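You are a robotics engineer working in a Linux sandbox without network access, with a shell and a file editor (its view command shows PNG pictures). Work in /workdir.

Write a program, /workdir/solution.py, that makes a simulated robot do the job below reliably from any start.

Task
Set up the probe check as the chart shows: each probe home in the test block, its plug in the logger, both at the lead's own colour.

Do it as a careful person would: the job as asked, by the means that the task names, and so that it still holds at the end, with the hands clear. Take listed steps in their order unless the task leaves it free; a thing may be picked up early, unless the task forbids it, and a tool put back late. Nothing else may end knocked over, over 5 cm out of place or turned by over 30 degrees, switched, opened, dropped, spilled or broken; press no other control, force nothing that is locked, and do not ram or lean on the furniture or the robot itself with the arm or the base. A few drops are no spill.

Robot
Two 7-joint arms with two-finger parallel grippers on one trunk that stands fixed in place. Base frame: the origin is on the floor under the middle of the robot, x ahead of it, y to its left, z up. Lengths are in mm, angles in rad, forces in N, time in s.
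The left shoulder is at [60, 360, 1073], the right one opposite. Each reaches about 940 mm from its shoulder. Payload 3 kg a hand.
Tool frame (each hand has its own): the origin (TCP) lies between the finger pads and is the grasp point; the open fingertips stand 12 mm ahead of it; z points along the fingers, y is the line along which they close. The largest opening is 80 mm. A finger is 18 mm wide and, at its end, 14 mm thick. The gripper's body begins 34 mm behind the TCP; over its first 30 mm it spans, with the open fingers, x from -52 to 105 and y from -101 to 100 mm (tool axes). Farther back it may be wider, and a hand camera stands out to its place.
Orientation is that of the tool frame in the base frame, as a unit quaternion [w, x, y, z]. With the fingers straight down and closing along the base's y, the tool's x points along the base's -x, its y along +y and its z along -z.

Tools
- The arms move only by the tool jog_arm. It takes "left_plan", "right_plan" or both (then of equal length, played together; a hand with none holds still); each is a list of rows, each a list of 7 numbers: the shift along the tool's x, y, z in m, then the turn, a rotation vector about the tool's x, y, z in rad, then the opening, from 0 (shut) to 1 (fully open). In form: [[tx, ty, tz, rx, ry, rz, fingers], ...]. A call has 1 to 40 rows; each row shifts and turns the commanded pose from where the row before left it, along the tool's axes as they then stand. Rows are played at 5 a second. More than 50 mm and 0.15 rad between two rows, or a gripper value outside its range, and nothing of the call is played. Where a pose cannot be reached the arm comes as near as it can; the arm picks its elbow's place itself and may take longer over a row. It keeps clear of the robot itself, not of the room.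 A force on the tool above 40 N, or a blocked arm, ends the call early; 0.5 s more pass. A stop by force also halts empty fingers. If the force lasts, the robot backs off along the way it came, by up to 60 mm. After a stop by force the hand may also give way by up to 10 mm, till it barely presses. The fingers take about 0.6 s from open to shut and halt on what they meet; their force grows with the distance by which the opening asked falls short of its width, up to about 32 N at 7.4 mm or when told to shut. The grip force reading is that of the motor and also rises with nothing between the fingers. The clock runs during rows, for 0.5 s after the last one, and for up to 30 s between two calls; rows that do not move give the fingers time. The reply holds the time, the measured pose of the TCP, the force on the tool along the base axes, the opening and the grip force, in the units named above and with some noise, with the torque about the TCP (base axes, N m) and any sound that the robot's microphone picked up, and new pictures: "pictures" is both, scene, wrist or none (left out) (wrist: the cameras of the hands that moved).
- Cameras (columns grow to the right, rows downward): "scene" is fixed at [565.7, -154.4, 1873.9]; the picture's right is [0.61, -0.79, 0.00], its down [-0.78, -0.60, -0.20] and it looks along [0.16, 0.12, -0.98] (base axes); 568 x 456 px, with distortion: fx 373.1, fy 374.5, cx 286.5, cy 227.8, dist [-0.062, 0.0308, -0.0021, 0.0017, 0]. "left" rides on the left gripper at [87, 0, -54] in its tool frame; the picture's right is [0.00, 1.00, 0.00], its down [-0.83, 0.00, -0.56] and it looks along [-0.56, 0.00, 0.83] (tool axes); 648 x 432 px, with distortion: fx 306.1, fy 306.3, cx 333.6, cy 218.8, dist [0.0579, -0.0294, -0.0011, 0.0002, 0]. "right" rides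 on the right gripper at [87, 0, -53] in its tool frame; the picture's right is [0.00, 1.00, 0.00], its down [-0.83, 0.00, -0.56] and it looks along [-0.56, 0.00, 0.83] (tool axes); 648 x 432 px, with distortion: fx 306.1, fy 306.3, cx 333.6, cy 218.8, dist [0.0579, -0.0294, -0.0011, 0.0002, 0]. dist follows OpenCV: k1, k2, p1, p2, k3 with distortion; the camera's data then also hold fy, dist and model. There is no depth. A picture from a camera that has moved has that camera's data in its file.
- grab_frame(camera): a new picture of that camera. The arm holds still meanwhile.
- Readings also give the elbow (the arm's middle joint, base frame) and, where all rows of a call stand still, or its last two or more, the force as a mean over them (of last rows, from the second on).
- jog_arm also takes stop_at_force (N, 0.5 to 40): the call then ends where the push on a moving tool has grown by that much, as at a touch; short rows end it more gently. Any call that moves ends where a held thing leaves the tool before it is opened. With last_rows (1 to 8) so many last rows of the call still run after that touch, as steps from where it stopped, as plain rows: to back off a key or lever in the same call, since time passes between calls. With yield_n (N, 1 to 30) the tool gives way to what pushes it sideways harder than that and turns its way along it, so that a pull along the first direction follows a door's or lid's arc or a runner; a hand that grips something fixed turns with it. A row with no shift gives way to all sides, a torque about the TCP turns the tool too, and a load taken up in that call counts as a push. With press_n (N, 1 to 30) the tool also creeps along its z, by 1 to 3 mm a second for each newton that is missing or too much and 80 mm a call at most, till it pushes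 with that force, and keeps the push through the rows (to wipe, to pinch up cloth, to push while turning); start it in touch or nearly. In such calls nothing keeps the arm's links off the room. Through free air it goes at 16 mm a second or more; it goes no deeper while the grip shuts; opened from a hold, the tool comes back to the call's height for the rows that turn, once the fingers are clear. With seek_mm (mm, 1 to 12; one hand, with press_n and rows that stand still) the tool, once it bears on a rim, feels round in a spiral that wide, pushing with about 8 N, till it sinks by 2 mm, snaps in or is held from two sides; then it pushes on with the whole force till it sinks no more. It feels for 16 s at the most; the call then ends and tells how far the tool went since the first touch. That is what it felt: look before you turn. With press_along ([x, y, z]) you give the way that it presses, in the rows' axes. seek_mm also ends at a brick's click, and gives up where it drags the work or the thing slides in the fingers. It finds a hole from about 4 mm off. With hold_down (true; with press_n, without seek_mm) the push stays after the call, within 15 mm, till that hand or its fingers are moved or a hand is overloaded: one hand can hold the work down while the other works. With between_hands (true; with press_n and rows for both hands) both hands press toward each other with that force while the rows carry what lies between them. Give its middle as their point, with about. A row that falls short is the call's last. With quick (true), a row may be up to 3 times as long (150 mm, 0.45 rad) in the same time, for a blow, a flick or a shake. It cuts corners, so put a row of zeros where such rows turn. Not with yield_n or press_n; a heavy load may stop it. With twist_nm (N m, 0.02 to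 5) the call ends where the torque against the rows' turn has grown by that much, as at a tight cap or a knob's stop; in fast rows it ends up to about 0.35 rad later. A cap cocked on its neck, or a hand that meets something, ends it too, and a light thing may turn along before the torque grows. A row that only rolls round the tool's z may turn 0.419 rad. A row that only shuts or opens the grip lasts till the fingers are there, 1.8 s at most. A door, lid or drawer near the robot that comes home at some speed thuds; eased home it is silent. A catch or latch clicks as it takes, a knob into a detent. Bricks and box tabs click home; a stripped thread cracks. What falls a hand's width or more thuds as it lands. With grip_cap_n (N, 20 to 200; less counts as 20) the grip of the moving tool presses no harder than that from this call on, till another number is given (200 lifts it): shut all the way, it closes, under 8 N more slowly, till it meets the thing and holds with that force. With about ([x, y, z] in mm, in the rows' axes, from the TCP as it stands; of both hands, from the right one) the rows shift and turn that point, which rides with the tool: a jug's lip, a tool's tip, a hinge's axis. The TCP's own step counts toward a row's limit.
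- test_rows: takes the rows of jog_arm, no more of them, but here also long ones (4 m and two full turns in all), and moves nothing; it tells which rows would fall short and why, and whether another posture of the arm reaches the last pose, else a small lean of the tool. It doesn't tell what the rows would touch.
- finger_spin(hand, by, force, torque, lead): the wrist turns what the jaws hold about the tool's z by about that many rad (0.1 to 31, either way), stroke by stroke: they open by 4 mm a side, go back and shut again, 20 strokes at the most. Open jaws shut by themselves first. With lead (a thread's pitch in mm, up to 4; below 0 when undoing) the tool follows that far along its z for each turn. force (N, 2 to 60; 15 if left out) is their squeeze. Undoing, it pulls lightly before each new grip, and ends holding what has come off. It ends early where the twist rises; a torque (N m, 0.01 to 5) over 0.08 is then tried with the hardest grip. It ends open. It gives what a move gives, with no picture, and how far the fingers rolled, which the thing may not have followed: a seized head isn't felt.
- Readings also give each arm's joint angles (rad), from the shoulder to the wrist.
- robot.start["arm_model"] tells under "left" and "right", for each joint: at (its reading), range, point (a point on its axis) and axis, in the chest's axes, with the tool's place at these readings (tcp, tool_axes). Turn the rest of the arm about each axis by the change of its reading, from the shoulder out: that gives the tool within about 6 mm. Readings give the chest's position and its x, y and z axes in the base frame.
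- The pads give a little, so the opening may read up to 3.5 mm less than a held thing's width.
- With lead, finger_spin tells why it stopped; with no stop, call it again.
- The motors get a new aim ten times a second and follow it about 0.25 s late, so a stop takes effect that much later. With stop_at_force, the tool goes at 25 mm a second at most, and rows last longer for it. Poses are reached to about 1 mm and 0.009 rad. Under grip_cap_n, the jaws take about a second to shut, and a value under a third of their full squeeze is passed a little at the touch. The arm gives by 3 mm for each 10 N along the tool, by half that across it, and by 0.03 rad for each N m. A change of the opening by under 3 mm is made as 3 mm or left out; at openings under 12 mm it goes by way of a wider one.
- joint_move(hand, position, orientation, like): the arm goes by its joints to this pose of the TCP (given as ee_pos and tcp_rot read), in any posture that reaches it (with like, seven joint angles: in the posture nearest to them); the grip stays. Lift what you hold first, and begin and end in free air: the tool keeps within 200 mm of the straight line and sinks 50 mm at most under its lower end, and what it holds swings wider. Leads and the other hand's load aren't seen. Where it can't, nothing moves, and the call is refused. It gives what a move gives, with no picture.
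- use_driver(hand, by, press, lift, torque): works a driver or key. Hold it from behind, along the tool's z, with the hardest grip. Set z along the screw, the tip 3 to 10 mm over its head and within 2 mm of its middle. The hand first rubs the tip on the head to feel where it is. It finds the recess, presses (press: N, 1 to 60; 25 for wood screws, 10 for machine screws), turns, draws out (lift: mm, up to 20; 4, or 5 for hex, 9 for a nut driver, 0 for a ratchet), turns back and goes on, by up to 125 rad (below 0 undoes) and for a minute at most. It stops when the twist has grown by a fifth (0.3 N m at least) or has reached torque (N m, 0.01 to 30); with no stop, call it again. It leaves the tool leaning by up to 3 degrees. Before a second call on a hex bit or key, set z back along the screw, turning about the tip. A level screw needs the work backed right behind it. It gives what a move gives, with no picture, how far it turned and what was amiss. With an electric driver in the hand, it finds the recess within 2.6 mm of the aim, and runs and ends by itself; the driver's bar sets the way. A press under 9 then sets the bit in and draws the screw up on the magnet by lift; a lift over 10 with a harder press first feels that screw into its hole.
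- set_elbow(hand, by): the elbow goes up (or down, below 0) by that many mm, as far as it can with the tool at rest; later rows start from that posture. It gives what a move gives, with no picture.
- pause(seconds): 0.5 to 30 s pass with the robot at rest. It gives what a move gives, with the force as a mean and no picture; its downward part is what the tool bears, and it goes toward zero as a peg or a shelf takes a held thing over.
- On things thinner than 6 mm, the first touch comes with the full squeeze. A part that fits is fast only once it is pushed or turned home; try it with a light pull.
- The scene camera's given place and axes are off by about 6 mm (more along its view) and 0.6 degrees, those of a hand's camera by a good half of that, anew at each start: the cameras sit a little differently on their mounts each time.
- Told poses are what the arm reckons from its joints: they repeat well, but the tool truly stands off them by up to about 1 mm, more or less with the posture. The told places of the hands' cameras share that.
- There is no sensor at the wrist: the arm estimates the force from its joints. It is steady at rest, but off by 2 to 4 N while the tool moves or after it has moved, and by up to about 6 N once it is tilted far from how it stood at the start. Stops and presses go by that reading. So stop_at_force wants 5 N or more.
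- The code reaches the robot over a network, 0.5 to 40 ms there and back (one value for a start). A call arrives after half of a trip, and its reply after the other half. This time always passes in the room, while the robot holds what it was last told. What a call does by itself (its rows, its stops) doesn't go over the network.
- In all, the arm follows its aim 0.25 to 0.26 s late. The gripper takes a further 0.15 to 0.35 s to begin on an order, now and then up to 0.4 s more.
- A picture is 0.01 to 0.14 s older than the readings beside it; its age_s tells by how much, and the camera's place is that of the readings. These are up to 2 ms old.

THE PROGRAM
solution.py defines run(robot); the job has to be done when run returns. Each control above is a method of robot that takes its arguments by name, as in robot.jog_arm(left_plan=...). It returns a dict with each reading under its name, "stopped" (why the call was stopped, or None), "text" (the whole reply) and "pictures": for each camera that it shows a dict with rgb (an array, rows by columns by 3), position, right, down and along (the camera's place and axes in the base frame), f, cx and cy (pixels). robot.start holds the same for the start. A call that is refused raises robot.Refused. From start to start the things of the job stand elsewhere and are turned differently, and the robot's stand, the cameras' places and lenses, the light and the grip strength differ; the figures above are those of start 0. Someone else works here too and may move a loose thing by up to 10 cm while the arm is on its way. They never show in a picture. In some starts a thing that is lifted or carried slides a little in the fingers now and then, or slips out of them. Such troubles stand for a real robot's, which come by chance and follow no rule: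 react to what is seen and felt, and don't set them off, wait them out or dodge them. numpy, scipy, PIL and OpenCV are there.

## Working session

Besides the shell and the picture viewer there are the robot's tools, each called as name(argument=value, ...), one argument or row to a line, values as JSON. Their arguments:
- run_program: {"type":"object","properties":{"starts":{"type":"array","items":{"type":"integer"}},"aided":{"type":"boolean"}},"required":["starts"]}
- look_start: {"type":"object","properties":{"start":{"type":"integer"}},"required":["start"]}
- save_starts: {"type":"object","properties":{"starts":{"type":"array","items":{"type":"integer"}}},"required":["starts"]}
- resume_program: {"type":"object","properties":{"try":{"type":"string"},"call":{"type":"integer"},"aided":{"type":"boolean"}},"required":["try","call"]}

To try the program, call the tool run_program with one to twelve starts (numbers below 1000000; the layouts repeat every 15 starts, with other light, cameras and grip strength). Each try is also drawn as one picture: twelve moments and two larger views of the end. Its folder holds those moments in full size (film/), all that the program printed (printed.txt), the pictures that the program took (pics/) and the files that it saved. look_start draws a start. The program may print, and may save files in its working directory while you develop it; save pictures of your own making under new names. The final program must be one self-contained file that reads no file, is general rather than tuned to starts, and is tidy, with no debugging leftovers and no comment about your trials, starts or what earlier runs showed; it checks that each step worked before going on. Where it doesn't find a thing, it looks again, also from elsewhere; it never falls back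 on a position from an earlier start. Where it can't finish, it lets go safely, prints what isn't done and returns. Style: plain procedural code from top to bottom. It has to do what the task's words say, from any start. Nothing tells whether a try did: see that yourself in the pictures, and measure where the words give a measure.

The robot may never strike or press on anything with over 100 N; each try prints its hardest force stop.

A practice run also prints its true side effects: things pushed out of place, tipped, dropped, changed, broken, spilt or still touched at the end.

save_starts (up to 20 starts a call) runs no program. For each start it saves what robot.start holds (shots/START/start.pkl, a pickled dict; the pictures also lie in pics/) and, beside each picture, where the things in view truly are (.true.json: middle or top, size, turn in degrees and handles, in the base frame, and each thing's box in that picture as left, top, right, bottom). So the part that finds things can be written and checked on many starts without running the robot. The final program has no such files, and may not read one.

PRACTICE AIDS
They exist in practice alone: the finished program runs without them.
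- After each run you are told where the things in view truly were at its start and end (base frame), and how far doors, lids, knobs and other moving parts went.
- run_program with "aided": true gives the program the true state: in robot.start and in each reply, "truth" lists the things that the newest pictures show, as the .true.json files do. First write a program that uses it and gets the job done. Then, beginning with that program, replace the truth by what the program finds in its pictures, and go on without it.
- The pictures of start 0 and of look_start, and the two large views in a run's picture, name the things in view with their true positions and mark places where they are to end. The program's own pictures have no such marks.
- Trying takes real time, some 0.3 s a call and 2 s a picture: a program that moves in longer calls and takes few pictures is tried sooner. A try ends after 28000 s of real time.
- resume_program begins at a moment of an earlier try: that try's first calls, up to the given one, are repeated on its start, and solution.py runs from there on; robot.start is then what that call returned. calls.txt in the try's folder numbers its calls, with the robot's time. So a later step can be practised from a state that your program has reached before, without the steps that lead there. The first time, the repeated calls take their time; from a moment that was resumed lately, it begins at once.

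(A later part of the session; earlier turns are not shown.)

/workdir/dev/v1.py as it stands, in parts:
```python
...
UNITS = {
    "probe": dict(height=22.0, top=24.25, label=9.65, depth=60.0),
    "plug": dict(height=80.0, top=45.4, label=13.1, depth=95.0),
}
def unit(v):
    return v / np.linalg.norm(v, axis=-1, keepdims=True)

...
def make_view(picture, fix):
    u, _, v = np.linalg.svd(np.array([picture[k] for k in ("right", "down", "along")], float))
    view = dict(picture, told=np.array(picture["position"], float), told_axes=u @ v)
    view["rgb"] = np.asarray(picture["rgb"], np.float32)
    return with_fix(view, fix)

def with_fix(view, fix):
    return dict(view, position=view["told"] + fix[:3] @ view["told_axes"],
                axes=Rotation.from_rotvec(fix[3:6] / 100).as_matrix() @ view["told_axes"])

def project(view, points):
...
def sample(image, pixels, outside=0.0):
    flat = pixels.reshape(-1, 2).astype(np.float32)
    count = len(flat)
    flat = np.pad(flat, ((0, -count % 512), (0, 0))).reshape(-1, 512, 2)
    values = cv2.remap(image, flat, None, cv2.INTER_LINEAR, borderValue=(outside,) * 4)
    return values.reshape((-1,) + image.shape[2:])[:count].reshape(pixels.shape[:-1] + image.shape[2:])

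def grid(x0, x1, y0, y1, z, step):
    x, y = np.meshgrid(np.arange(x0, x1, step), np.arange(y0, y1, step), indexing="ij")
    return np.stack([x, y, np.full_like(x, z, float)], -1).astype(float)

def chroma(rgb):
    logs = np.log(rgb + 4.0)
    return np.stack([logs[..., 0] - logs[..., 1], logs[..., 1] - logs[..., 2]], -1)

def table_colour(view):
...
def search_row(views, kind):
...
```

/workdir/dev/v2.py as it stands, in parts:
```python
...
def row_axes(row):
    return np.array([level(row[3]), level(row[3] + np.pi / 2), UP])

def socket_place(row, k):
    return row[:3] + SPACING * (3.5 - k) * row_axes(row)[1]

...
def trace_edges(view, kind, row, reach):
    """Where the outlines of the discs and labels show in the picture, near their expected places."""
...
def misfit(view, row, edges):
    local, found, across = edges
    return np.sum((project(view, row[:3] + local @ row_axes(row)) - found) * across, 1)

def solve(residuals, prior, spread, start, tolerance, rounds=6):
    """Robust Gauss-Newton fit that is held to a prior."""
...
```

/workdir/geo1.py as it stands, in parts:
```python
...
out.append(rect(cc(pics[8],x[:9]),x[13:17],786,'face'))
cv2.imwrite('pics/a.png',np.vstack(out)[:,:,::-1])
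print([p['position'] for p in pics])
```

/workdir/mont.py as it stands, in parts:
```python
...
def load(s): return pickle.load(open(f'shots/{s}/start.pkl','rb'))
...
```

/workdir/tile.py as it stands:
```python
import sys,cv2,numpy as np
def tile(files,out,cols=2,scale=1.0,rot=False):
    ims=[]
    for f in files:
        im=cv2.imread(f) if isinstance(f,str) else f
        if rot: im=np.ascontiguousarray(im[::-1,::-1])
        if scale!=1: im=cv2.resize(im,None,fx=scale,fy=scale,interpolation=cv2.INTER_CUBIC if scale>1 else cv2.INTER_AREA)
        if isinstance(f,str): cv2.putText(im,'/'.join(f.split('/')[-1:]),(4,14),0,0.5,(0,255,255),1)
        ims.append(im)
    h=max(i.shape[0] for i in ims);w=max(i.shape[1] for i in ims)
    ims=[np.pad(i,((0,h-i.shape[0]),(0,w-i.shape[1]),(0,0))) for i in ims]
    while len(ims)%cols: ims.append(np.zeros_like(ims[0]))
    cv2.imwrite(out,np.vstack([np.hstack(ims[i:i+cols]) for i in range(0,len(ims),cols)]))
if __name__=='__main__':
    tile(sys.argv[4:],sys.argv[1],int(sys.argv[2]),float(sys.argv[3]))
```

```bash
cd /workdir; cat runs/009_*/printed.txt runs/010_*/printed.txt | cut -c1-200 | head -20; cat > dev/t3.py <<'E'
import sys,pickle,time,glob;sys.path.insert(0,'dev');sys.path.insert(0,'.')
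from v2 import *
from tile import tile
np.set_printoptions(precision=2,suppress=True,linewidth=200)
def prep(p):
    v=make_view(p,np.zeros(6)); v['soft']=cv2.GaussianBlur(np.sqrt(v['rgb']),(0,0),0.6); return v
D={}
for s in range(15):
  log=pickle.load(open(glob.glob(f'runs/0[01][09]_start{s}/log.pkl')[0],'rb'));D[s]=dict(log=log)
  for h in ['left','right']:
    V=[prep(r['pic']) for r in log if r['hand']==h and r['tag']=='cal']
    rows={k:search_row(V[:1],k)[1] for k in UNITS}
    x=np.r_[np.zeros(6),rows['probe'],rows['plug']];x0=x.copy()
    for n,reach in [(1,4),(2,4),(3,4),(6,4),(6,2),(6,1)]:
        E=[[trace_edges(with_fix(v,x[:6]),k,x[6+4*i:10+4*i],reach) for i,k in enumerate(UNITS)] for v in V[:n]]
        def res(x):
            return np.concatenate([misfit(with_fix(v,x[:6]),x[6+4*i:10+4*i],e[i]) for v,e in zip(V,E) for i in range(2)])
        x=solve(res,x0,[3,3,4,1,1,1,20,20,1,.1,20,20,1,.1],x,reach/4);f=res(x)
    print(s,h[0],x*([1]*9+[57.3,1,1,1,57.3]),len(f),np.median(abs(f)).round(2));D[s][h]=x
pickle.dump(D,open('dev/data.pkl','wb'))
ims=[]
for s in range(15):
    M=[]
    for h in ['left','right']:
        r=[r for r in D[s]['log'] if r['hand']==h and r['tag']=='survey'][0]
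        v=make_view(r['pic'],D[s][h][:6]);by=D[s][h][7]
        P=grid(470,1060,by if h=='left' else by-520,by+520 if h=='left' else by,747,2)
        M.append(sample(v['rgb'],project(v,P))[::-1,::-1].astype(np.uint8)[:,:,::-1])
    im=np.ascontiguousarray(np.hstack(M));cv2.putText(im,str(s),(4,14),0,0.5,(0,255,255),1);ims.append(im)
tile(ims,'pics/a.png',3)
E
python dev/t3.py 2>&1 | grep -v -i "warn\|return\|ret ="
```

```text
0 l [  0.    -0.6    6.    -0.2   -0.41  -0.02 662.89 -13.21 762.31   1.64 753.17  -5.38 820.23   1.97] 3640 0.23
0 r [ -0.89   0.88   0.53  -0.14   0.49  -0.24 661.99 -12.46 761.83   1.6  752.38  -4.68 819.69   1.92] 3703 0.25
1 l [ -1.2    1.51  -4.69   0.01  -0.03   0.53 669.76  -0.28 762.19  -0.04 752.94 -10.25 820.08  -1.23] 3725 0.26
1 r [ -1.99   0.37   0.33  -0.38  -0.37  -0.29 669.41   0.05 761.37  -0.02 752.66  -9.91 819.44  -1.23] 3670 0.25
2 l [ -3.27  -0.66  -2.64  -0.34  -0.5   -0.02 669.64  -4.8  763.03   1.16 759.89  10.37 820.99   2.77] 3645 0.27
2 r [  1.23   3.44   1.43  -0.1   -0.67   0.31 668.98  -5.86 762.24   1.17 760.8  -22.64 820.04   2.76] 3602 0.28
3 l [ -0.78   2.7    3.38  -0.05  -0.2   -0.65 668.71  89.18 762.1   -1.65 765.7  106.26 819.99  -2.81] 3681 0.25
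3 r [ -0.39  -0.8    5.54   0.04  -0.89  -0.12 669.08  89.03 762.19  -1.63 766.   106.16 820.13  -2.76] 3578 0.24
4 l [  1.34  -3.32  -2.66  -0.26  -0.53  -0.36 662.38 -17.12 761.56   2.97 752.68  12.2  819.57   3.17] 3679 0.24
4 r [  1.2    0.25  -2.75   0.04  -0.19  -0.43 662.65 -16.75 761.25   3.12 756.58 -51.05 819.25   3.33] 3421 0.3
5 l [ -2.    -3.64  -1.31  -0.26   0.29   0.18 665.13  -5.63 762.73   1.63 754.4   10.37 820.64  -3.92] 3645 0.27
5 r [ -1.21  -1.07  -1.25   0.43  -0.75   0.32 664.67  -6.9  761.91   1.49 751.63 -23.07 819.89  -4.03] 3586 0.29
6 l [  0.03  -0.69  -5.06   0.48   0.25  -0.68 685.41 -62.96 761.78  -0.6  765.93 -50.99 819.93   0.41] 3720 0.24
6 r [ -1.12  -2.44  -1.15   0.57  -0.12  -0.78 685.23 -63.52 761.7   -0.61 765.71 -51.57 819.67   0.47] 3707 0.25
7 l [ -3.96  -0.48   0.19  -0.41   0.27   0.02 670.64  87.57 762.88   2.23 763.84 101.87 820.79   4.83] 3604 0.23
7 r [ -0.53   0.76  -7.26   0.51  -0.95   0.18 669.29  86.51 761.2    2.13 762.46 100.63 819.28   4.69] 3713 0.24
8 l [  1.18  -1.92  -1.31  -0.5   -0.52   0.26 680.72 -17.05 762.03   1.08 767.75  13.77 820.01   0.55] 3646 0.26
8 r [ -2.21   0.92   4.88  -0.08  -0.55  -0.09 679.69 -16.4  761.42   1.1  766.44  14.4  819.68   0.59] 3683 0.3
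9 l [  1.28  -1.25  -0.08  -0.37  -0.07  -0.32 653.12  16.25 762.43  -1.38 755.46  12.02 820.35  -1.94] 3614 0.23
9 r [  0.47   4.78  -0.47   0.03   0.6    0.27 652.72  15.94 761.95  -1.37 755.02  11.75 819.84  -1.91] 3661 0.27
10 l [  1.95   2.3   -0.07  -0.38  -0.32   0.09 669.84 -51.03 762.21  -0.08 753.05 -46.9  820.18  -2.78] 3679 0.25
10 r [  3.35   2.1    0.4    0.52  -0.12  -0.3  670.04 -49.96 761.97   0.09 751.72 -77.52 819.88  -2.61] 3609 0.28
11 l [  1.45  -0.5   -1.76   0.12  -0.45   0.08 667.11  -7.29 762.1    0.75 759.68   4.33 820.07   1.65] 3660 0.3
11 r [ -2.4   -1.23  -5.36   0.3    0.16   0.33 668.26  -7.61 762.43   0.52 761.53 -28.14 820.24   1.45] 3637 0.25
12 l [ -2.34  -0.7    0.55  -0.23  -0.36  -0.37 672.61 -46.43 762.19  -0.63 765.4  -50.69 820.06  -0.01] 3678 0.26
12 r [  2.61   5.    -1.14  -0.4   -0.44   0.04 671.93 -45.97 761.9   -0.7  764.84 -50.26 819.76  -0.13] 3719 0.26
13 l [   1.6     0.17   -0.7    -0.09   -0.37    0.28  656.11 -109.53  762.47   -2.83  760.57 -108.42  820.4    -2.81] 3637 0.23
13 r [  -2.51    4.43   -0.7     0.33   -0.05    0.4   655.88 -108.85  761.88   -2.82  760.25 -107.87  819.8    -2.74] 3665 0.24
14 l [ -0.36  -1.74  -7.86  -0.05   0.45   0.12 679.1   40.6  762.06  -0.66 762.74  85.06 820.04  -0.72] 3685 0.25
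14 r [  0.7   -0.56   5.33  -0.28   0.18  -0.52 678.4   40.74 761.69  -0.73 761.69  53.14 819.67  -0.79] 3649 0.26
```

View /workdir/pics/a.png

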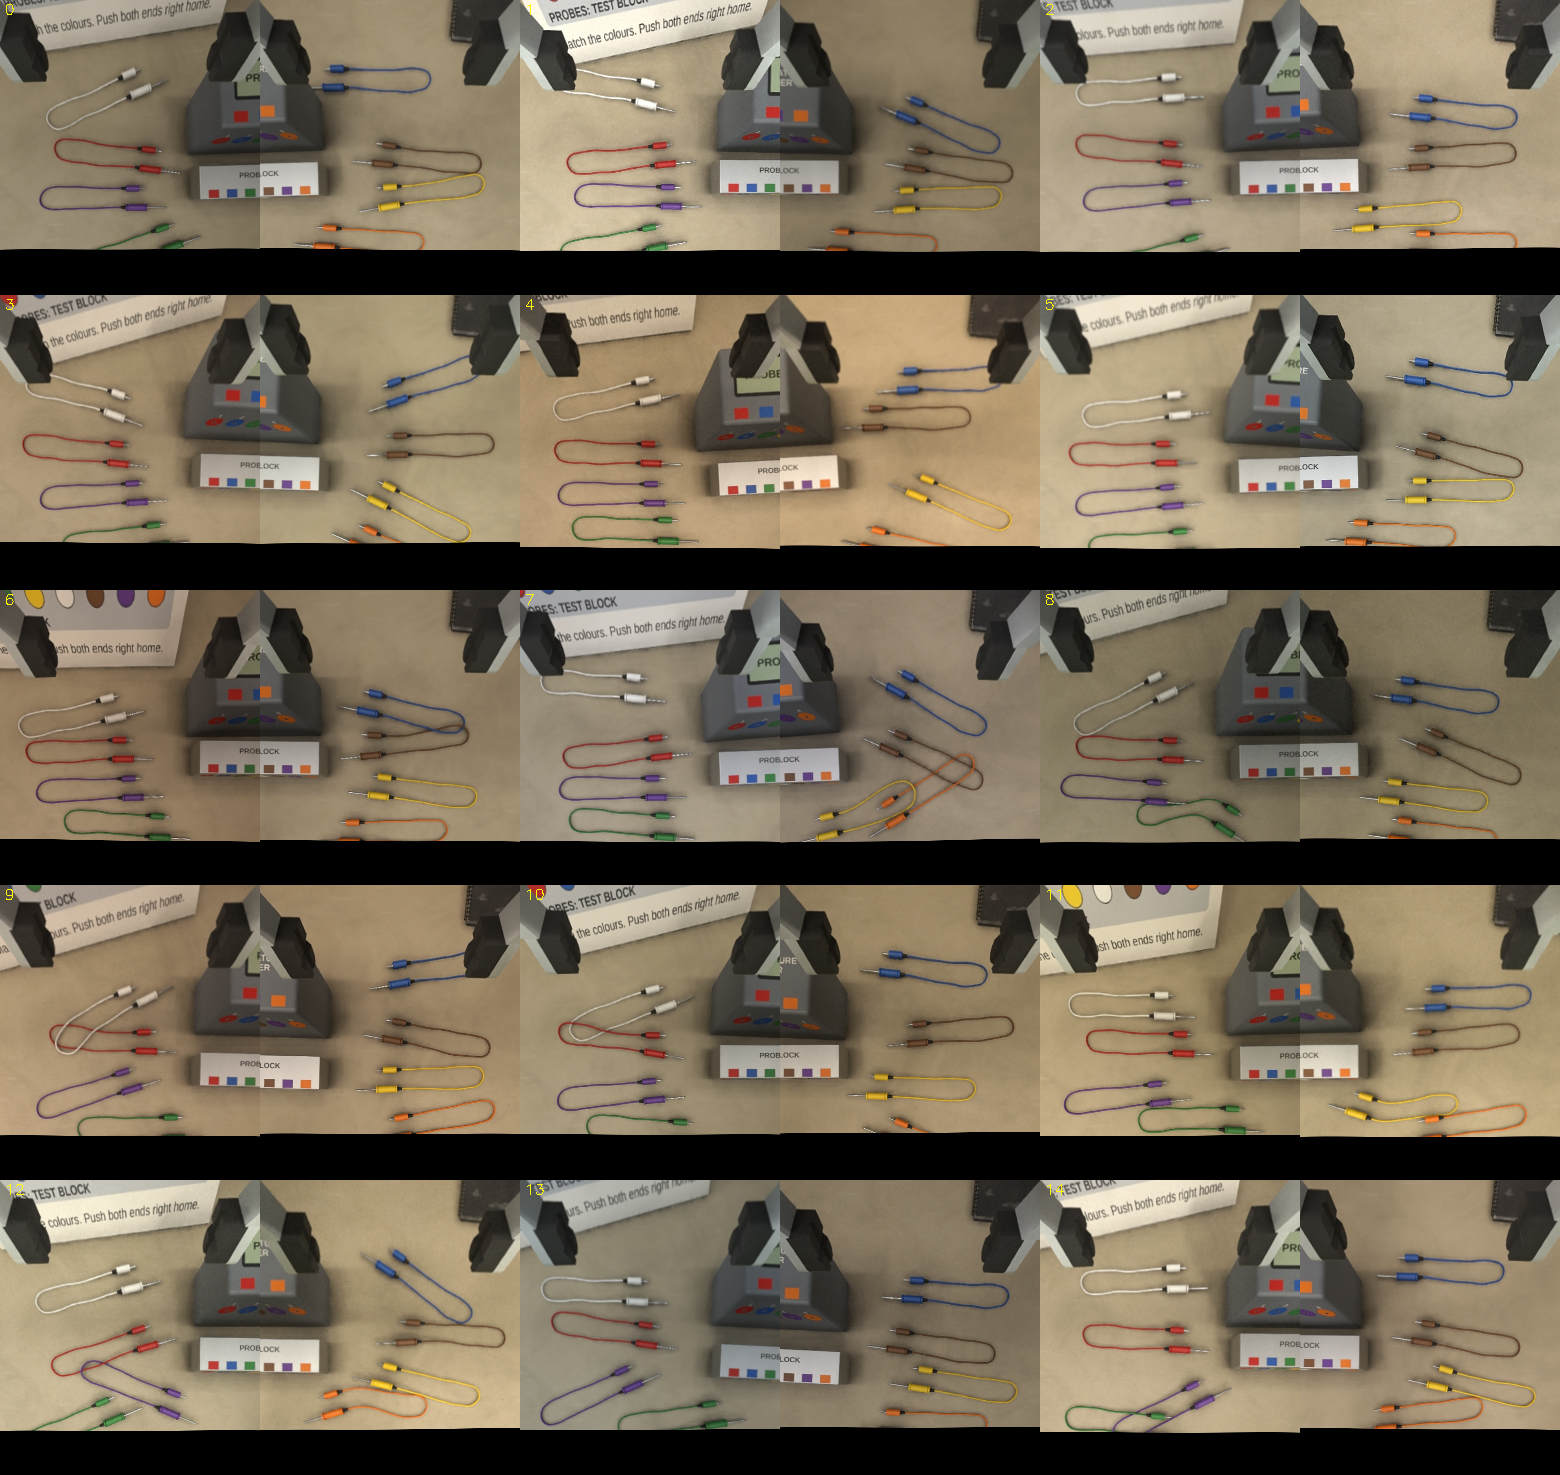

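```bash
cd /workdir && cat > dev/t4.py <<'E'
import sys,pickle,time,glob;sys.path.insert(0,'dev');sys.path.insert(0,'.')
from v2 import *
np.set_printoptions(precision=2,suppress=True,linewidth=220)
D=pickle.load(open('dev/data.pkl','rb'))
for s,h in [(2,'right'),(4,'right'),(5,'right'),(10,'right'),(11,'right')]:
    o='left'; D[s][h][10:14]=D[s][o][10:14]
D[14]['left'][10:14]=D[14]['right'][10:14]
pickle.dump(D,open('dev/data.pkl','wb'))
for s in [0,1,7,13]:
  for h in ['left','right']:
    V=[make_view(r['pic'],D[s][h][:6]) for r in D[s]['log'] if r['hand']==h]
    T=np.array([table_colour(v) for v in V]);print(s,h,T[:,1].round(),chroma(T).T)
names='red blue green yellow white brown purple orange'.split()
A={}
for s in range(15):
  for h in ['left','right']:
    x=D[s][h];V=[make_view(r['pic'],x[:6]) for r in D[s]['log'] if r['hand']==h]
    for i in (0,1):
      v=V[i];w=table_colour(v)
      for k in range(8):
        for j,(kind,row) in enumerate([('probe',x[6:10]),('plug',x[10:14])]):
            sh=UNITS[kind];p=socket_place(row,k);ax=row_axes(row)
            if i==0 and j==0:
                c=np.median(sample(v['rgb'],project(v,p+np.array([[sh['label']+a,b,sh['top']] for a in(-3,0,3) for b in(-4,0,4)])@ax)),0)
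                A.setdefault(('sq',k),[]).append([*(chroma(c)-chroma(w)),np.log(c.max()/w.max())])
            if i==1:
                c=np.median(sample(v['rgb'],project(v,p+np.array([[0,8*np.cos(a),8*np.sin(a)] for a in np.arange(12)*.52])@ax)),0)
                A.setdefault(('disc'+kind,k),[]).append([*(chroma(c)-chroma(w)),np.log(c.max()/w.max())])
    for r,v in zip([r for r in D[s]['log'] if r['hand']==h],V):
      if r['tag']!='survey':continue
      w=table_colour(v);T={t['name']:t for t in r['truth']}
      for k,n in enumerate(names):
        if n+' plug' in T:
            c0=np.array(T[n+' plug']['centre']);uv=project(v,c0+np.array([[a,b,0] for a in(-3,0,3) for b in(-3,0,3)]))
            if uv.min()>0 and uv[:,0].max()<640 and uv[:,1].max()<320 and abs(c0[1]-v['position'][1])<150:
                c=np.median(sample(v['rgb'],uv),0);A.setdefault(('end',k),[]).append([*(chroma(c)-chroma(w)),np.log(c.max()/w.max())])
for k in range(8):
    for t in ['sq','discprobe','discplug','end']:
        if (t,k) in A:
            a=np.array(A[t,k]);hue=np.degrees(np.arctan2(a[:,1],a[:,0]));hue=(hue+30)%360-30
            print(names[k],t,len(a),'hue',np.percentile(hue,[3,50,97]).round(),'sat',np.percentile(np.hypot(a[:,0],a[:,1]),[3,50,97]),'val',np.percentile(a[:,2],[3,50,97]))
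E
python dev/t4.py 2>&1 | grep -v -i "warn\|return\|ret ="
```

```text
0 left [123. 115. 107. 120. 120. 115. 120. 120. 128. 112. 127.  78.] [[0.1  0.1  0.1  0.1  0.1  0.1  0.09 0.09 0.1  0.1  0.1  0.  ]
 [0.22 0.22 0.22 0.21 0.21 0.22 0.21 0.21 0.22 0.22 0.22 0.03]]
0 right [139. 128. 129. 124. 127. 135. 135. 141. 150. 138. 144.  71.] [[0.09 0.1  0.1  0.11 0.1  0.1  0.1  0.1  0.09 0.09 0.09 0.03]
 [0.22 0.23 0.22 0.22 0.22 0.22 0.22 0.22 0.21 0.21 0.21 0.11]]
1 left [157. 141. 141. 148. 141. 141. 170. 152. 148. 136. 140.  88.] [[0.09 0.09 0.09 0.09 0.09 0.09 0.09 0.09 0.09 0.09 0.09 0.06]
 [0.2  0.19 0.19 0.19 0.19 0.2  0.19 0.19 0.19 0.19 0.19 0.13]]
1 right [125. 122. 107. 107. 122. 120. 115. 116. 125. 111. 125. 125.] [[0.11 0.11 0.11 0.11 0.11 0.11 0.11 0.11 0.11 0.11 0.1  0.1 ]
 [0.23 0.23 0.22 0.23 0.22 0.23 0.22 0.23 0.22 0.22 0.21 0.21]]
7 left [136. 129. 130. 122. 130. 126. 139. 139. 130. 125. 144. 132.] [[0.08 0.08 0.08 0.08 0.08 0.08 0.08 0.08 0.08 0.08 0.08 0.08]
 [0.16 0.16 0.16 0.16 0.15 0.16 0.15 0.15 0.16 0.15 0.15 0.15]]
7 right [116. 115. 116. 110. 124. 124. 123. 126. 116. 120. 122. 108.] [[0.11 0.11 0.11 0.11 0.11 0.11 0.1  0.1  0.1  0.1  0.1  0.1 ]
 [0.16 0.16 0.16 0.16 0.15 0.16 0.16 0.16 0.15 0.15 0.15 0.14]]
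13 left [131. 128. 128. 119. 132. 122. 131. 138. 138. 128. 125.  76.] [[ 0.05  0.06  0.06  0.05  0.05  0.06  0.05  0.05  0.05  0.05  0.06 -0.01]
 [ 0.16  0.16  0.16  0.15  0.15  0.16  0.15  0.16  0.16  0.16  0.16  0.03]]
13 right [117. 117. 116. 104. 106. 108. 108. 113. 130. 119. 122. 135.] [[0.11 0.11 0.1  0.11 0.11 0.11 0.11 0.11 0.1  0.11 0.1  0.09]
 [0.2  0.2  0.19 0.2  0.19 0.2  0.19 0.2  0.18 0.19 0.17 0.14]]
red sq 30 hue [-4. -3. -2.] sat [1.19 1.24 1.29] val [0.13 0.16 0.21]
red discprobe 30 hue [2. 3. 6.] sat [1.28 1.35 1.4 ] val [-0.37 -0.16 -0.03]
red discplug 30 hue [ -7.   2. 253.] sat [0.15 0.72 1.35] val [-1.54 -0.28 -0.12]
red end 45 hue [-9. -6. -3.] sat [0.85 0.99 1.12] val [-0.07  0.04  0.13]
blue sq 30 hue [229. 230. 231.] sat [0.95 1.01 1.05] val [-0.15 -0.02  0.08]
blue discprobe 30 hue [228. 229. 232.] sat [0.89 0.98 1.03] val [-0.79 -0.46 -0.29]
blue discplug 30 hue [226. 229. 248.] sat [0.12 1.   1.08] val [-1.61 -0.7  -0.36]
blue end 23 hue [233. 236. 239.] sat [0.77 0.82 0.9 ] val [-0.2  -0.07 -0.01]
green sq 30 hue [148. 150. 151.] sat [0.89 0.92 0.95] val [-0.31 -0.23 -0.2 ]
green discprobe 30 hue [141. 144. 146.] sat [0.91 0.97 1.02] val [-0.85 -0.64 -0.45]
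green discplug 30 hue [144. 147. 162.] sat [0.82 0.99 1.04] val [-1.3  -0.83 -0.68]
green end 41 hue [149. 151. 152.] sat [0.65 0.72 0.8 ] val [-0.45 -0.33 -0.21]
yellow sq 30 hue [86. 87. 91.] sat [0.87 1.31 1.43] val [0.29 0.37 0.43]
yellow discprobe 30 hue [85. 86. 86.] sat [1.52 1.64 1.79] val [-0.13  0.03  0.19]
yellow discplug 30 hue [86. 86. 87.] sat [1.44 1.55 1.73] val [-0.45 -0.14 -0.03]
yellow end 40 hue [85. 85. 86.] sat [0.89 1.04 1.21] val [0.2  0.31 0.39]
white sq 30 hue [238. 242. 246.] sat [0.16 0.18 0.21] val [0.29 0.36 0.44]
white discprobe 30 hue [237. 243. 248.] sat [0.07 0.11 0.14] val [-0.14  0.01  0.17]
white discplug 30 hue [238. 242. 245.] sat [0.11 0.15 0.16] val [-0.44 -0.17 -0.01]
white end 28 hue [240. 244. 247.] sat [0.15 0.16 0.19] val [0.26 0.33 0.4 ]
brown sq 30 hue [33. 36. 40.] sat [0.33 0.35 0.38] val [-0.43 -0.33 -0.28]
brown discprobe 30 hue [43. 46. 49.] sat [0.43 0.46 0.51] val [-0.93 -0.81 -0.61]
brown discplug 30 hue [40. 44. 47.] sat [0.39 0.43 0.46] val [-1.17 -0.96 -0.8 ]
brown end 2 hue [16. 22. 28.] sat [0.21 0.23 0.24] val [-0.38 -0.37 -0.35]
purple sq 30 hue [290. 291. 292.] sat [0.96 1.01 1.03] val [-0.37 -0.23 -0.09]
purple discprobe 30 hue [294. 295. 296.] sat [0.88 0.99 1.05] val [-1.   -0.77 -0.52]
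purple discplug 30 hue [244. 292. 293.] sat [0.15 1.01 1.1 ] val [-1.48 -0.86 -0.65]
orange sq 30 hue [57. 59. 61.] sat [0.86 1.04 1.11] val [0.26 0.3  0.37]
orange discprobe 30 hue [58. 62. 64.] sat [1.2  1.31 1.46] val [-0.2  -0.05  0.06]
orange discplug 30 hue [ 60. 102. 246.] sat [0.12 0.69 1.36] val [-1.66 -0.18 -0.01]
```

```bash
cd /workdir && cat > dev/v3.py <<'E'
from v2 import *
DEG = np.pi / 180
# hue in degrees and its tolerance, least and greatest saturation, least and greatest brightness: all against the table
COLOURS = {
    "red": (-3, 15, 0.4, 9.0, -9.0, 9.0),
    "blue": (232, 22, 0.4, 9.0, -9.0, 9.0),
    "green": (148, 25, 0.35, 9.0, -9.0, 9.0),
    "yellow": (86, 12, 0.45, 9.0, -9.0, 9.0),
    "white": (242, 45, 0.07, 0.33, -0.2, 9.0),
    "brown": (33, 19, 0.14, 0.68, -1.5, -0.1),
    "purple": (292, 24, 0.35, 9.0, -9.0, 9.0),
    "orange": (59, 13, 0.55, 9.0, -0.9, 9.0),
}
# half length and radius of the grip, and the length of the pin
ENDS = {"probe": dict(half=21.0, radius=7.5, pin=40.0), "plug": dict(half=13.5, radius=6.5, pin=14.0)}

def ramp(x, low, high):
    return np.clip((x - low) / (high - low), 0.0, 1.0)

def add_shades(view, table):
    rgb = cv2.GaussianBlur(view["rgb"], (0, 0), 0.6)
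    tint = chroma(rgb) - chroma(table)
    hue, saturation = np.arctan2(tint[..., 1], tint[..., 0]) / DEG, np.hypot(tint[..., 0], tint[..., 1])
    bare = saturation < 0.05
    value = np.log(rgb.max(2) + 4.0)
    value -= np.median(value[bare]) if bare.mean() > 0.15 else np.log(0.9 * table.max())
    view["soft"] = np.sqrt(rgb)
    view["value"] = value.astype(np.float32)
    view["black"] = (ramp(value, -0.5, -1.2) * ramp(saturation, 0.7, 0.4)).astype(np.float32)
    view["shades"] = {}
    for name, (centre, width, least, most, darkest, brightest) in COLOURS.items():
        shade = ramp(np.abs((hue - centre + 180) % 360 - 180), 1.25 * width, 0.75 * width)
        shade = shade * ramp(saturation, 0.7 * least, 1.3 * least) * ramp(saturation, 1.15 * most, 0.85 * most)
        shade = shade * ramp(value, darkest - 0.2, darkest + 0.2) * ramp(value, brightest + 0.1, brightest - 0.1)
        view["shades"][name] = shade.astype(np.float32)
    return view

def direction(heading, tilt):
    return np.stack([np.cos(heading) * np.cos(tilt), np.sin(heading) * np.cos(tilt), np.sin(tilt)], -1)

def end_score(view, colour, kind, poses):
    """How well the picture shows this end at each pose (middle of the grip, heading, tilt)."""
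    half, radius, pin = (ENDS[kind][k] for k in ("half", "radius", "pin"))
    centres, along = poses[:, :3], direction(poses[:, 3], poses[:, 4])
    sight = unit(centres - view["position"])
    across = unit(np.cross(along, sight))
    ahead = np.sign(np.sum(along * sight, 1))[:, None] * np.cross(along, across)
    axes = np.stack([along, across, ahead], 1)

    def read(image, points):
        return sample(image, project(view, centres[:, None] + np.array(points) @ axes))

    shade, stations = view["shades"][colour], np.linspace(-half + 2, half - 2, 7)
    grip = read(shade, [(s, k * (radius - 2), 0) for s in stations for k in (-1, 0, 1)]).mean(1)
    beside = read(shade, [(s, k * (radius + 2), 0) for s in stations for k in (-1, 1)]).mean(1)
    beyond = read(shade, [(half + 2.5, k * 4, 0.7 * radius) for k in (-1, 1)] + [(half + 6, k * 4, 0.7 * radius) for k in (-1, 1)]
                  + [(-half - 2.5, k * 4, -0.7 * radius) for k in (-1, 1)]).mean(1)
    boot = read(view["black"], [(-half - s, k * 1.5, -2) for s in (3, 5, 7) for k in (-1, 1)]).mean(1)
    lines = read(view["value"], [(s, k, 0) for s in np.linspace(half + 6, half + pin - 2, 5) for k in (-5, -1, 0, 1, 5)]).reshape(-1, 5, 5)
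    metal = np.abs(lines[..., 1:4] - lines[..., [0, 4]].mean(2, keepdims=True)).mean(2)
    return grip - 0.6 * beside - 0.5 * beyond + 0.5 * boot * grip + 0.2 * ramp(metal, 0.0, 0.25).mean(1) * grip

def climb(score, start, spread, rounds=8, count=200):
    """Random search that narrows down on the best scores."""
    random, best, spread = np.random.default_rng(0), np.array(start, float), np.array(spread, float)
    for _ in range(rounds):
        trials = best + spread * random.standard_normal((count, len(best)))
        trials[0] = best
        elite = trials[np.argsort(-score(trials))[:count // 8]]
        best, spread = elite.mean(0), 0.3 * spread + 0.7 * elite.std(0)
    return best, float(score(best[None])[0])

def spot_ends(view, colour, height):
    """All things in the picture that may be an end of this lead, lying on a level at this height."""
    points = grid(440, 1060, -750, 750, height + 7.0, 1.5)
    plan = cv2.blur(sample(view["shades"][colour], project(view, points)), (7, 7))
    count, labels = cv2.connectedComponents((plan > 0.62).astype(np.uint8))
    found = []
    for label in range(1, count):
        blob = points[labels == label]
        if not 8 < len(blob) < 900:
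            continue
        middle = blob.mean(0)
        main = np.linalg.svd(blob - middle, full_matrices=False)[2][0]
        tries = []
        for kind in ENDS:
            for turn in (0, np.pi):
                start = [*middle, np.arctan2(main[1], main[0]) + turn, 0.0]
                pose, score = climb(lambda poses: end_score(view, colour, kind, poses), start, [5, 5, 0, 0.25, 0], 6, 120)
                tries.append(dict(kind=kind, pose=pose, score=score))
        found.append(max(tries, key=lambda end: end["score"]))
    return sorted(found, key=lambda end: -end["score"])
E
cat > dev/t5.py <<'E'
import sys,pickle,time,glob;sys.path.insert(0,'dev');sys.path.insert(0,'.')
from v3 import *
from tile import tile
np.set_printoptions(precision=2,suppress=True,linewidth=220)
D=pickle.load(open('dev/data.pkl','rb'))
def draw(im,v,e,col=(255,0,255)):
    sh=ENDS[e['kind']];p=e['pose'];a=direction(p[3],p[4]);c=unit(np.cross(a,p[:3]-v['position']))
    P=[p[:3]+a*s+c*l for s,l in [(-sh['half'],-sh['radius']),(sh['half'],-sh['radius']),(sh['half'],0),(sh['half']+sh['pin'],0),(sh['half'],0),(sh['half'],sh['radius']),(-sh['half'],sh['radius'])]]
    uv=project(v,np.array(P));cv2.polylines(im,[(uv*16).astype(np.int32)],True,col,1,cv2.LINE_AA,4)
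    cv2.putText(im,f"{e.get('colour','')[:2]}{e['score']:.2f}",tuple((uv[0]+[3,-3]).astype(int)),0,0.38,(0,0,0),1)
if __name__=='__main__':
  out=[];ims=[]
  for s in map(int,sys.argv[1:]):
    for h in ['left','right']:
        x=D[s][h];L=[r for r in D[s]['log'] if r['hand']==h];w=table_colour(make_view(L[0]['pic'],x[:6]))
        for r in L[6:]:
            t=time.time();v=add_shades(make_view(r['pic'],x[:6]),w);im=v['rgb'].astype(np.uint8)[:,:,::-1].copy()
            for c in COLOURS:
                for e in spot_ends(v,c,740.):
                    e['colour']=c
                    if e['score']>0.5: draw(im,v,e,(255,0,255) if e['score']>0.95 else (0,0,255))
            ims.append(im)
    print(time.time()-t)
  tile(ims,'pics/a.png',3,0.85)
E
python dev/t5.py 7 2>&1 | grep -v -i "warn\|return\|ret ="
```

```text
2.5385501384735107
```

View /workdir/pics/a.png

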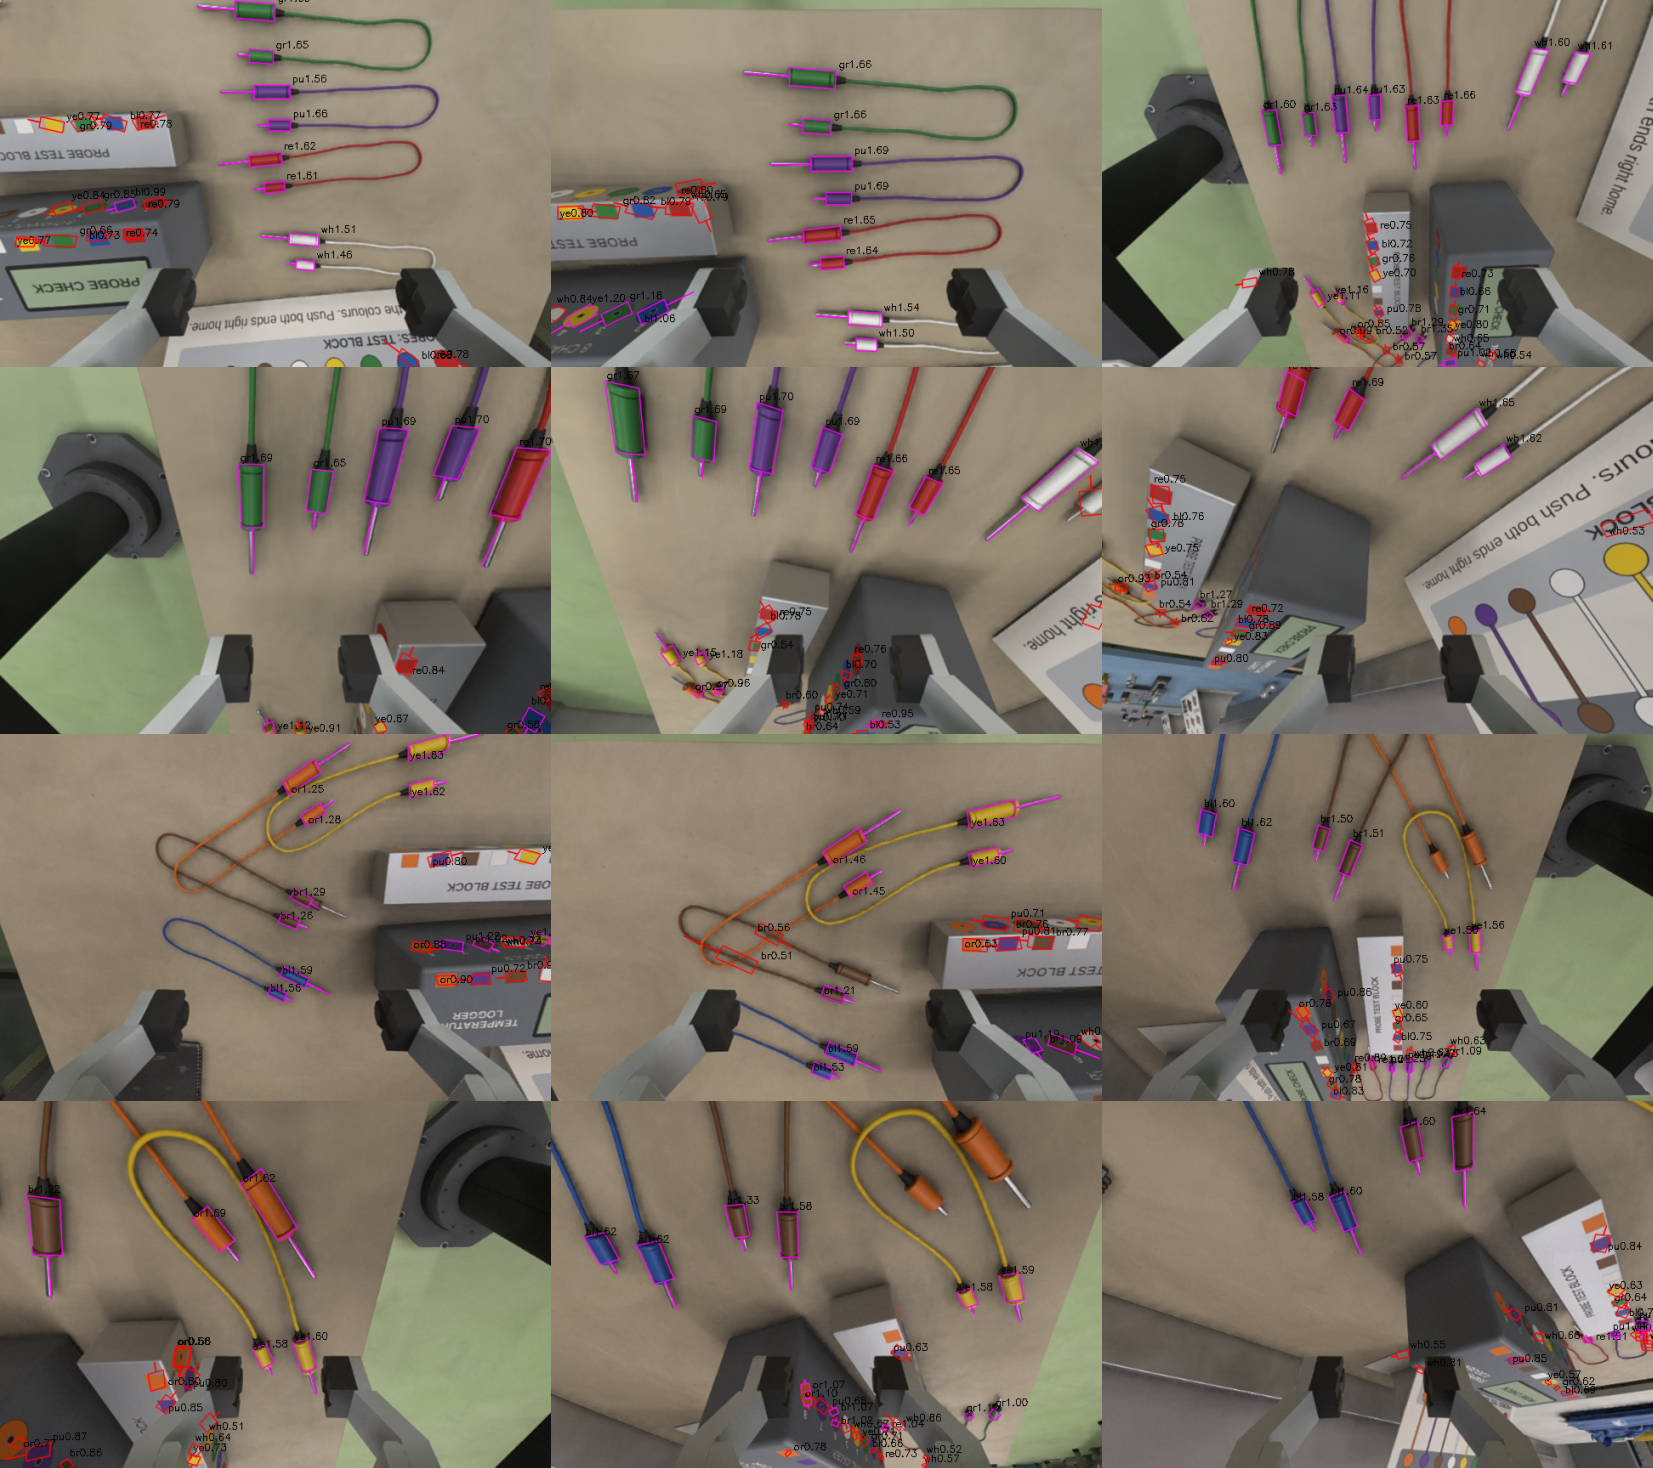

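```bash
cd /workdir && cat > dev/t6.py <<'E'
import sys,pickle,time,glob;sys.path.insert(0,'dev');sys.path.insert(0,'.')
from v3 import *
from multiprocessing import Pool
np.set_printoptions(precision=2,suppress=True,linewidth=220)
D=pickle.load(open('dev/data.pkl','rb'))
def job(s):
    G={}
    for h in ['left','right']:
        x=D[s][h];L=[r for r in D[s]['log'] if r['hand']==h];w=table_colour(make_view(L[0]['pic'],x[:6]))
        for r in L[6:]:
            v=add_shades(make_view(r['pic'],x[:6]),w)
            for c in (['red','green','white','purple'] if h=='left' else ['blue','yellow','brown','orange']):
                for e in spot_ends(v,c,740.):
                    if e['score']>G.get((c,e['kind']),dict(score=0))['score']: G[c,e['kind']]=e
    return G
if __name__=='__main__':
    R=Pool(2).map(job,range(15));pickle.dump(R,open('dev/gt.pkl','wb'))
    for s,G in enumerate(R): print(s,len(G),min((round(e['score'],2),k) for k,e in G.items()))
E
OMP_NUM_THREADS=1 python dev/t6.py 2>&1 | grep -v -i "warn\|return\|ret ="
cat > dev/t7.py <<'E'
import sys,pickle,time,glob;sys.path.insert(0,'dev');sys.path.insert(0,'.')
from v3 import *
np.set_printoptions(precision=2,suppress=True,linewidth=220)
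D=pickle.load(open('dev/data.pkl','rb'));R=pickle.load(open('dev/gt.pkl','rb'))
A={}
for s in range(15):
    for h in ['left','right']:
        x=D[s][h];L=[r for r in D[s]['log'] if r['hand']==h];w=table_colour(make_view(L[0]['pic'],x[:6]))
        for r in L[6:]:
            v=add_shades(make_view(r['pic'],x[:6]),w);rgb=cv2.GaussianBlur(v['rgb'],(0,0),.6)
            for c in (['red','green','white','purple'] if h=='left' else ['blue','yellow','brown','orange']):
              for kind in ENDS:
                p=R[s][c,kind]['pose'];a=direction(p[3],0);ac=unit(np.cross(a,p[:3]-v['position']))
                uv=project(v,np.array([p[:3]+a*i+ac*j for i in np.linspace(-9,9,5) for j in np.linspace(-4.5,4.5,5)]))
                if uv.min()<3 or uv[:,0].max()>644 or uv[:,1].max()>300 or np.linalg.norm(p[:3]-v['position'])>430: continue
                A.setdefault(c,[]).append(np.c_[chroma(sample(rgb,uv))-chroma(w),sample(v['value'],uv)])
                uv=project(v,np.array([p[:3]+a*i+ac*j for i in np.linspace(-9,9,5) for j in (-11,-9.5,9.5,11)]))
                if uv.min()<3 or uv[:,0].max()>644: continue
                A.setdefault('near'+c,[]).append(np.c_[chroma(sample(rgb,uv))-chroma(w),sample(v['value'],uv)])
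cols=dict(red=(0,0,255),blue=(255,0,0),green=(0,160,0),yellow=(0,200,220),white=(200,200,200),brown=(20,60,120),purple=(200,0,150),orange=(0,130,255))
im=np.full((800,1600,3),255,np.uint8)
for c in A:
    a=np.concatenate(A[c]);hue=np.degrees(np.arctan2(a[:,1],a[:,0]));hue=(hue+30)%360-30;sat=np.hypot(a[:,0],a[:,1])
    print(c,len(a),'hue',np.percentile(hue,[1,5,50,95,99]).round(),'sat',np.percentile(sat,[1,5,50,95,99]),'val',np.percentile(a[:,2],[1,5,50,95,99]))
for c in sorted(A,key=lambda c:c[:4]!='near'):
    a=np.concatenate(A[c])[::2];col=cols.get(c,(0,0,0))
    for p in a:
        cv2.circle(im,(int(330+p[0]*260),int(480-p[1]*260)),1,col,-1)
        if c[-5:] in('brown','range','white') or c=='red':cv2.circle(im,(int(1000+p[0]*420),int(250-p[2]*300)),1,col,-1)
cv2.imwrite('pics/a.png',im)
E
python dev/t7.py 2>&1 | grep -v -i "warn\|return\|ret ="
```

```text
0 15 (1.05, ('orange', 'plug'))
1 15 (0.93, ('orange', 'plug'))
2 16 (1.53, ('white', 'probe'))
3 16 (1.21, ('orange', 'plug'))
4 16 (1.56, ('orange', 'probe'))
5 16 (1.12, ('orange', 'probe'))
6 16 (1.16, ('orange', 'probe'))
7 16 (1.6, ('brown', 'plug'))
8 16 (1.32, ('orange', 'probe'))
9 16 (1.56, ('orange', 'probe'))
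10 16 (1.59, ('orange', 'plug'))
11 16 (1.5, ('brown', 'plug'))
12 15 (1.44, ('orange', 'plug'))
13 16 (1.3, ('orange', 'probe'))
14 15 (1.22, ('orange', 'plug'))
Traceback (most recent call last):
  File "/workdir/dev/t7.py", line 13, in <module>
    p=R[s][c,kind]['pose'];a=direction(p[3],0);ac=unit(np.cross(a,p[:3]-v['position']))
      ~~~~^^^^^^^^
KeyError: ('orange', 'probe')
```

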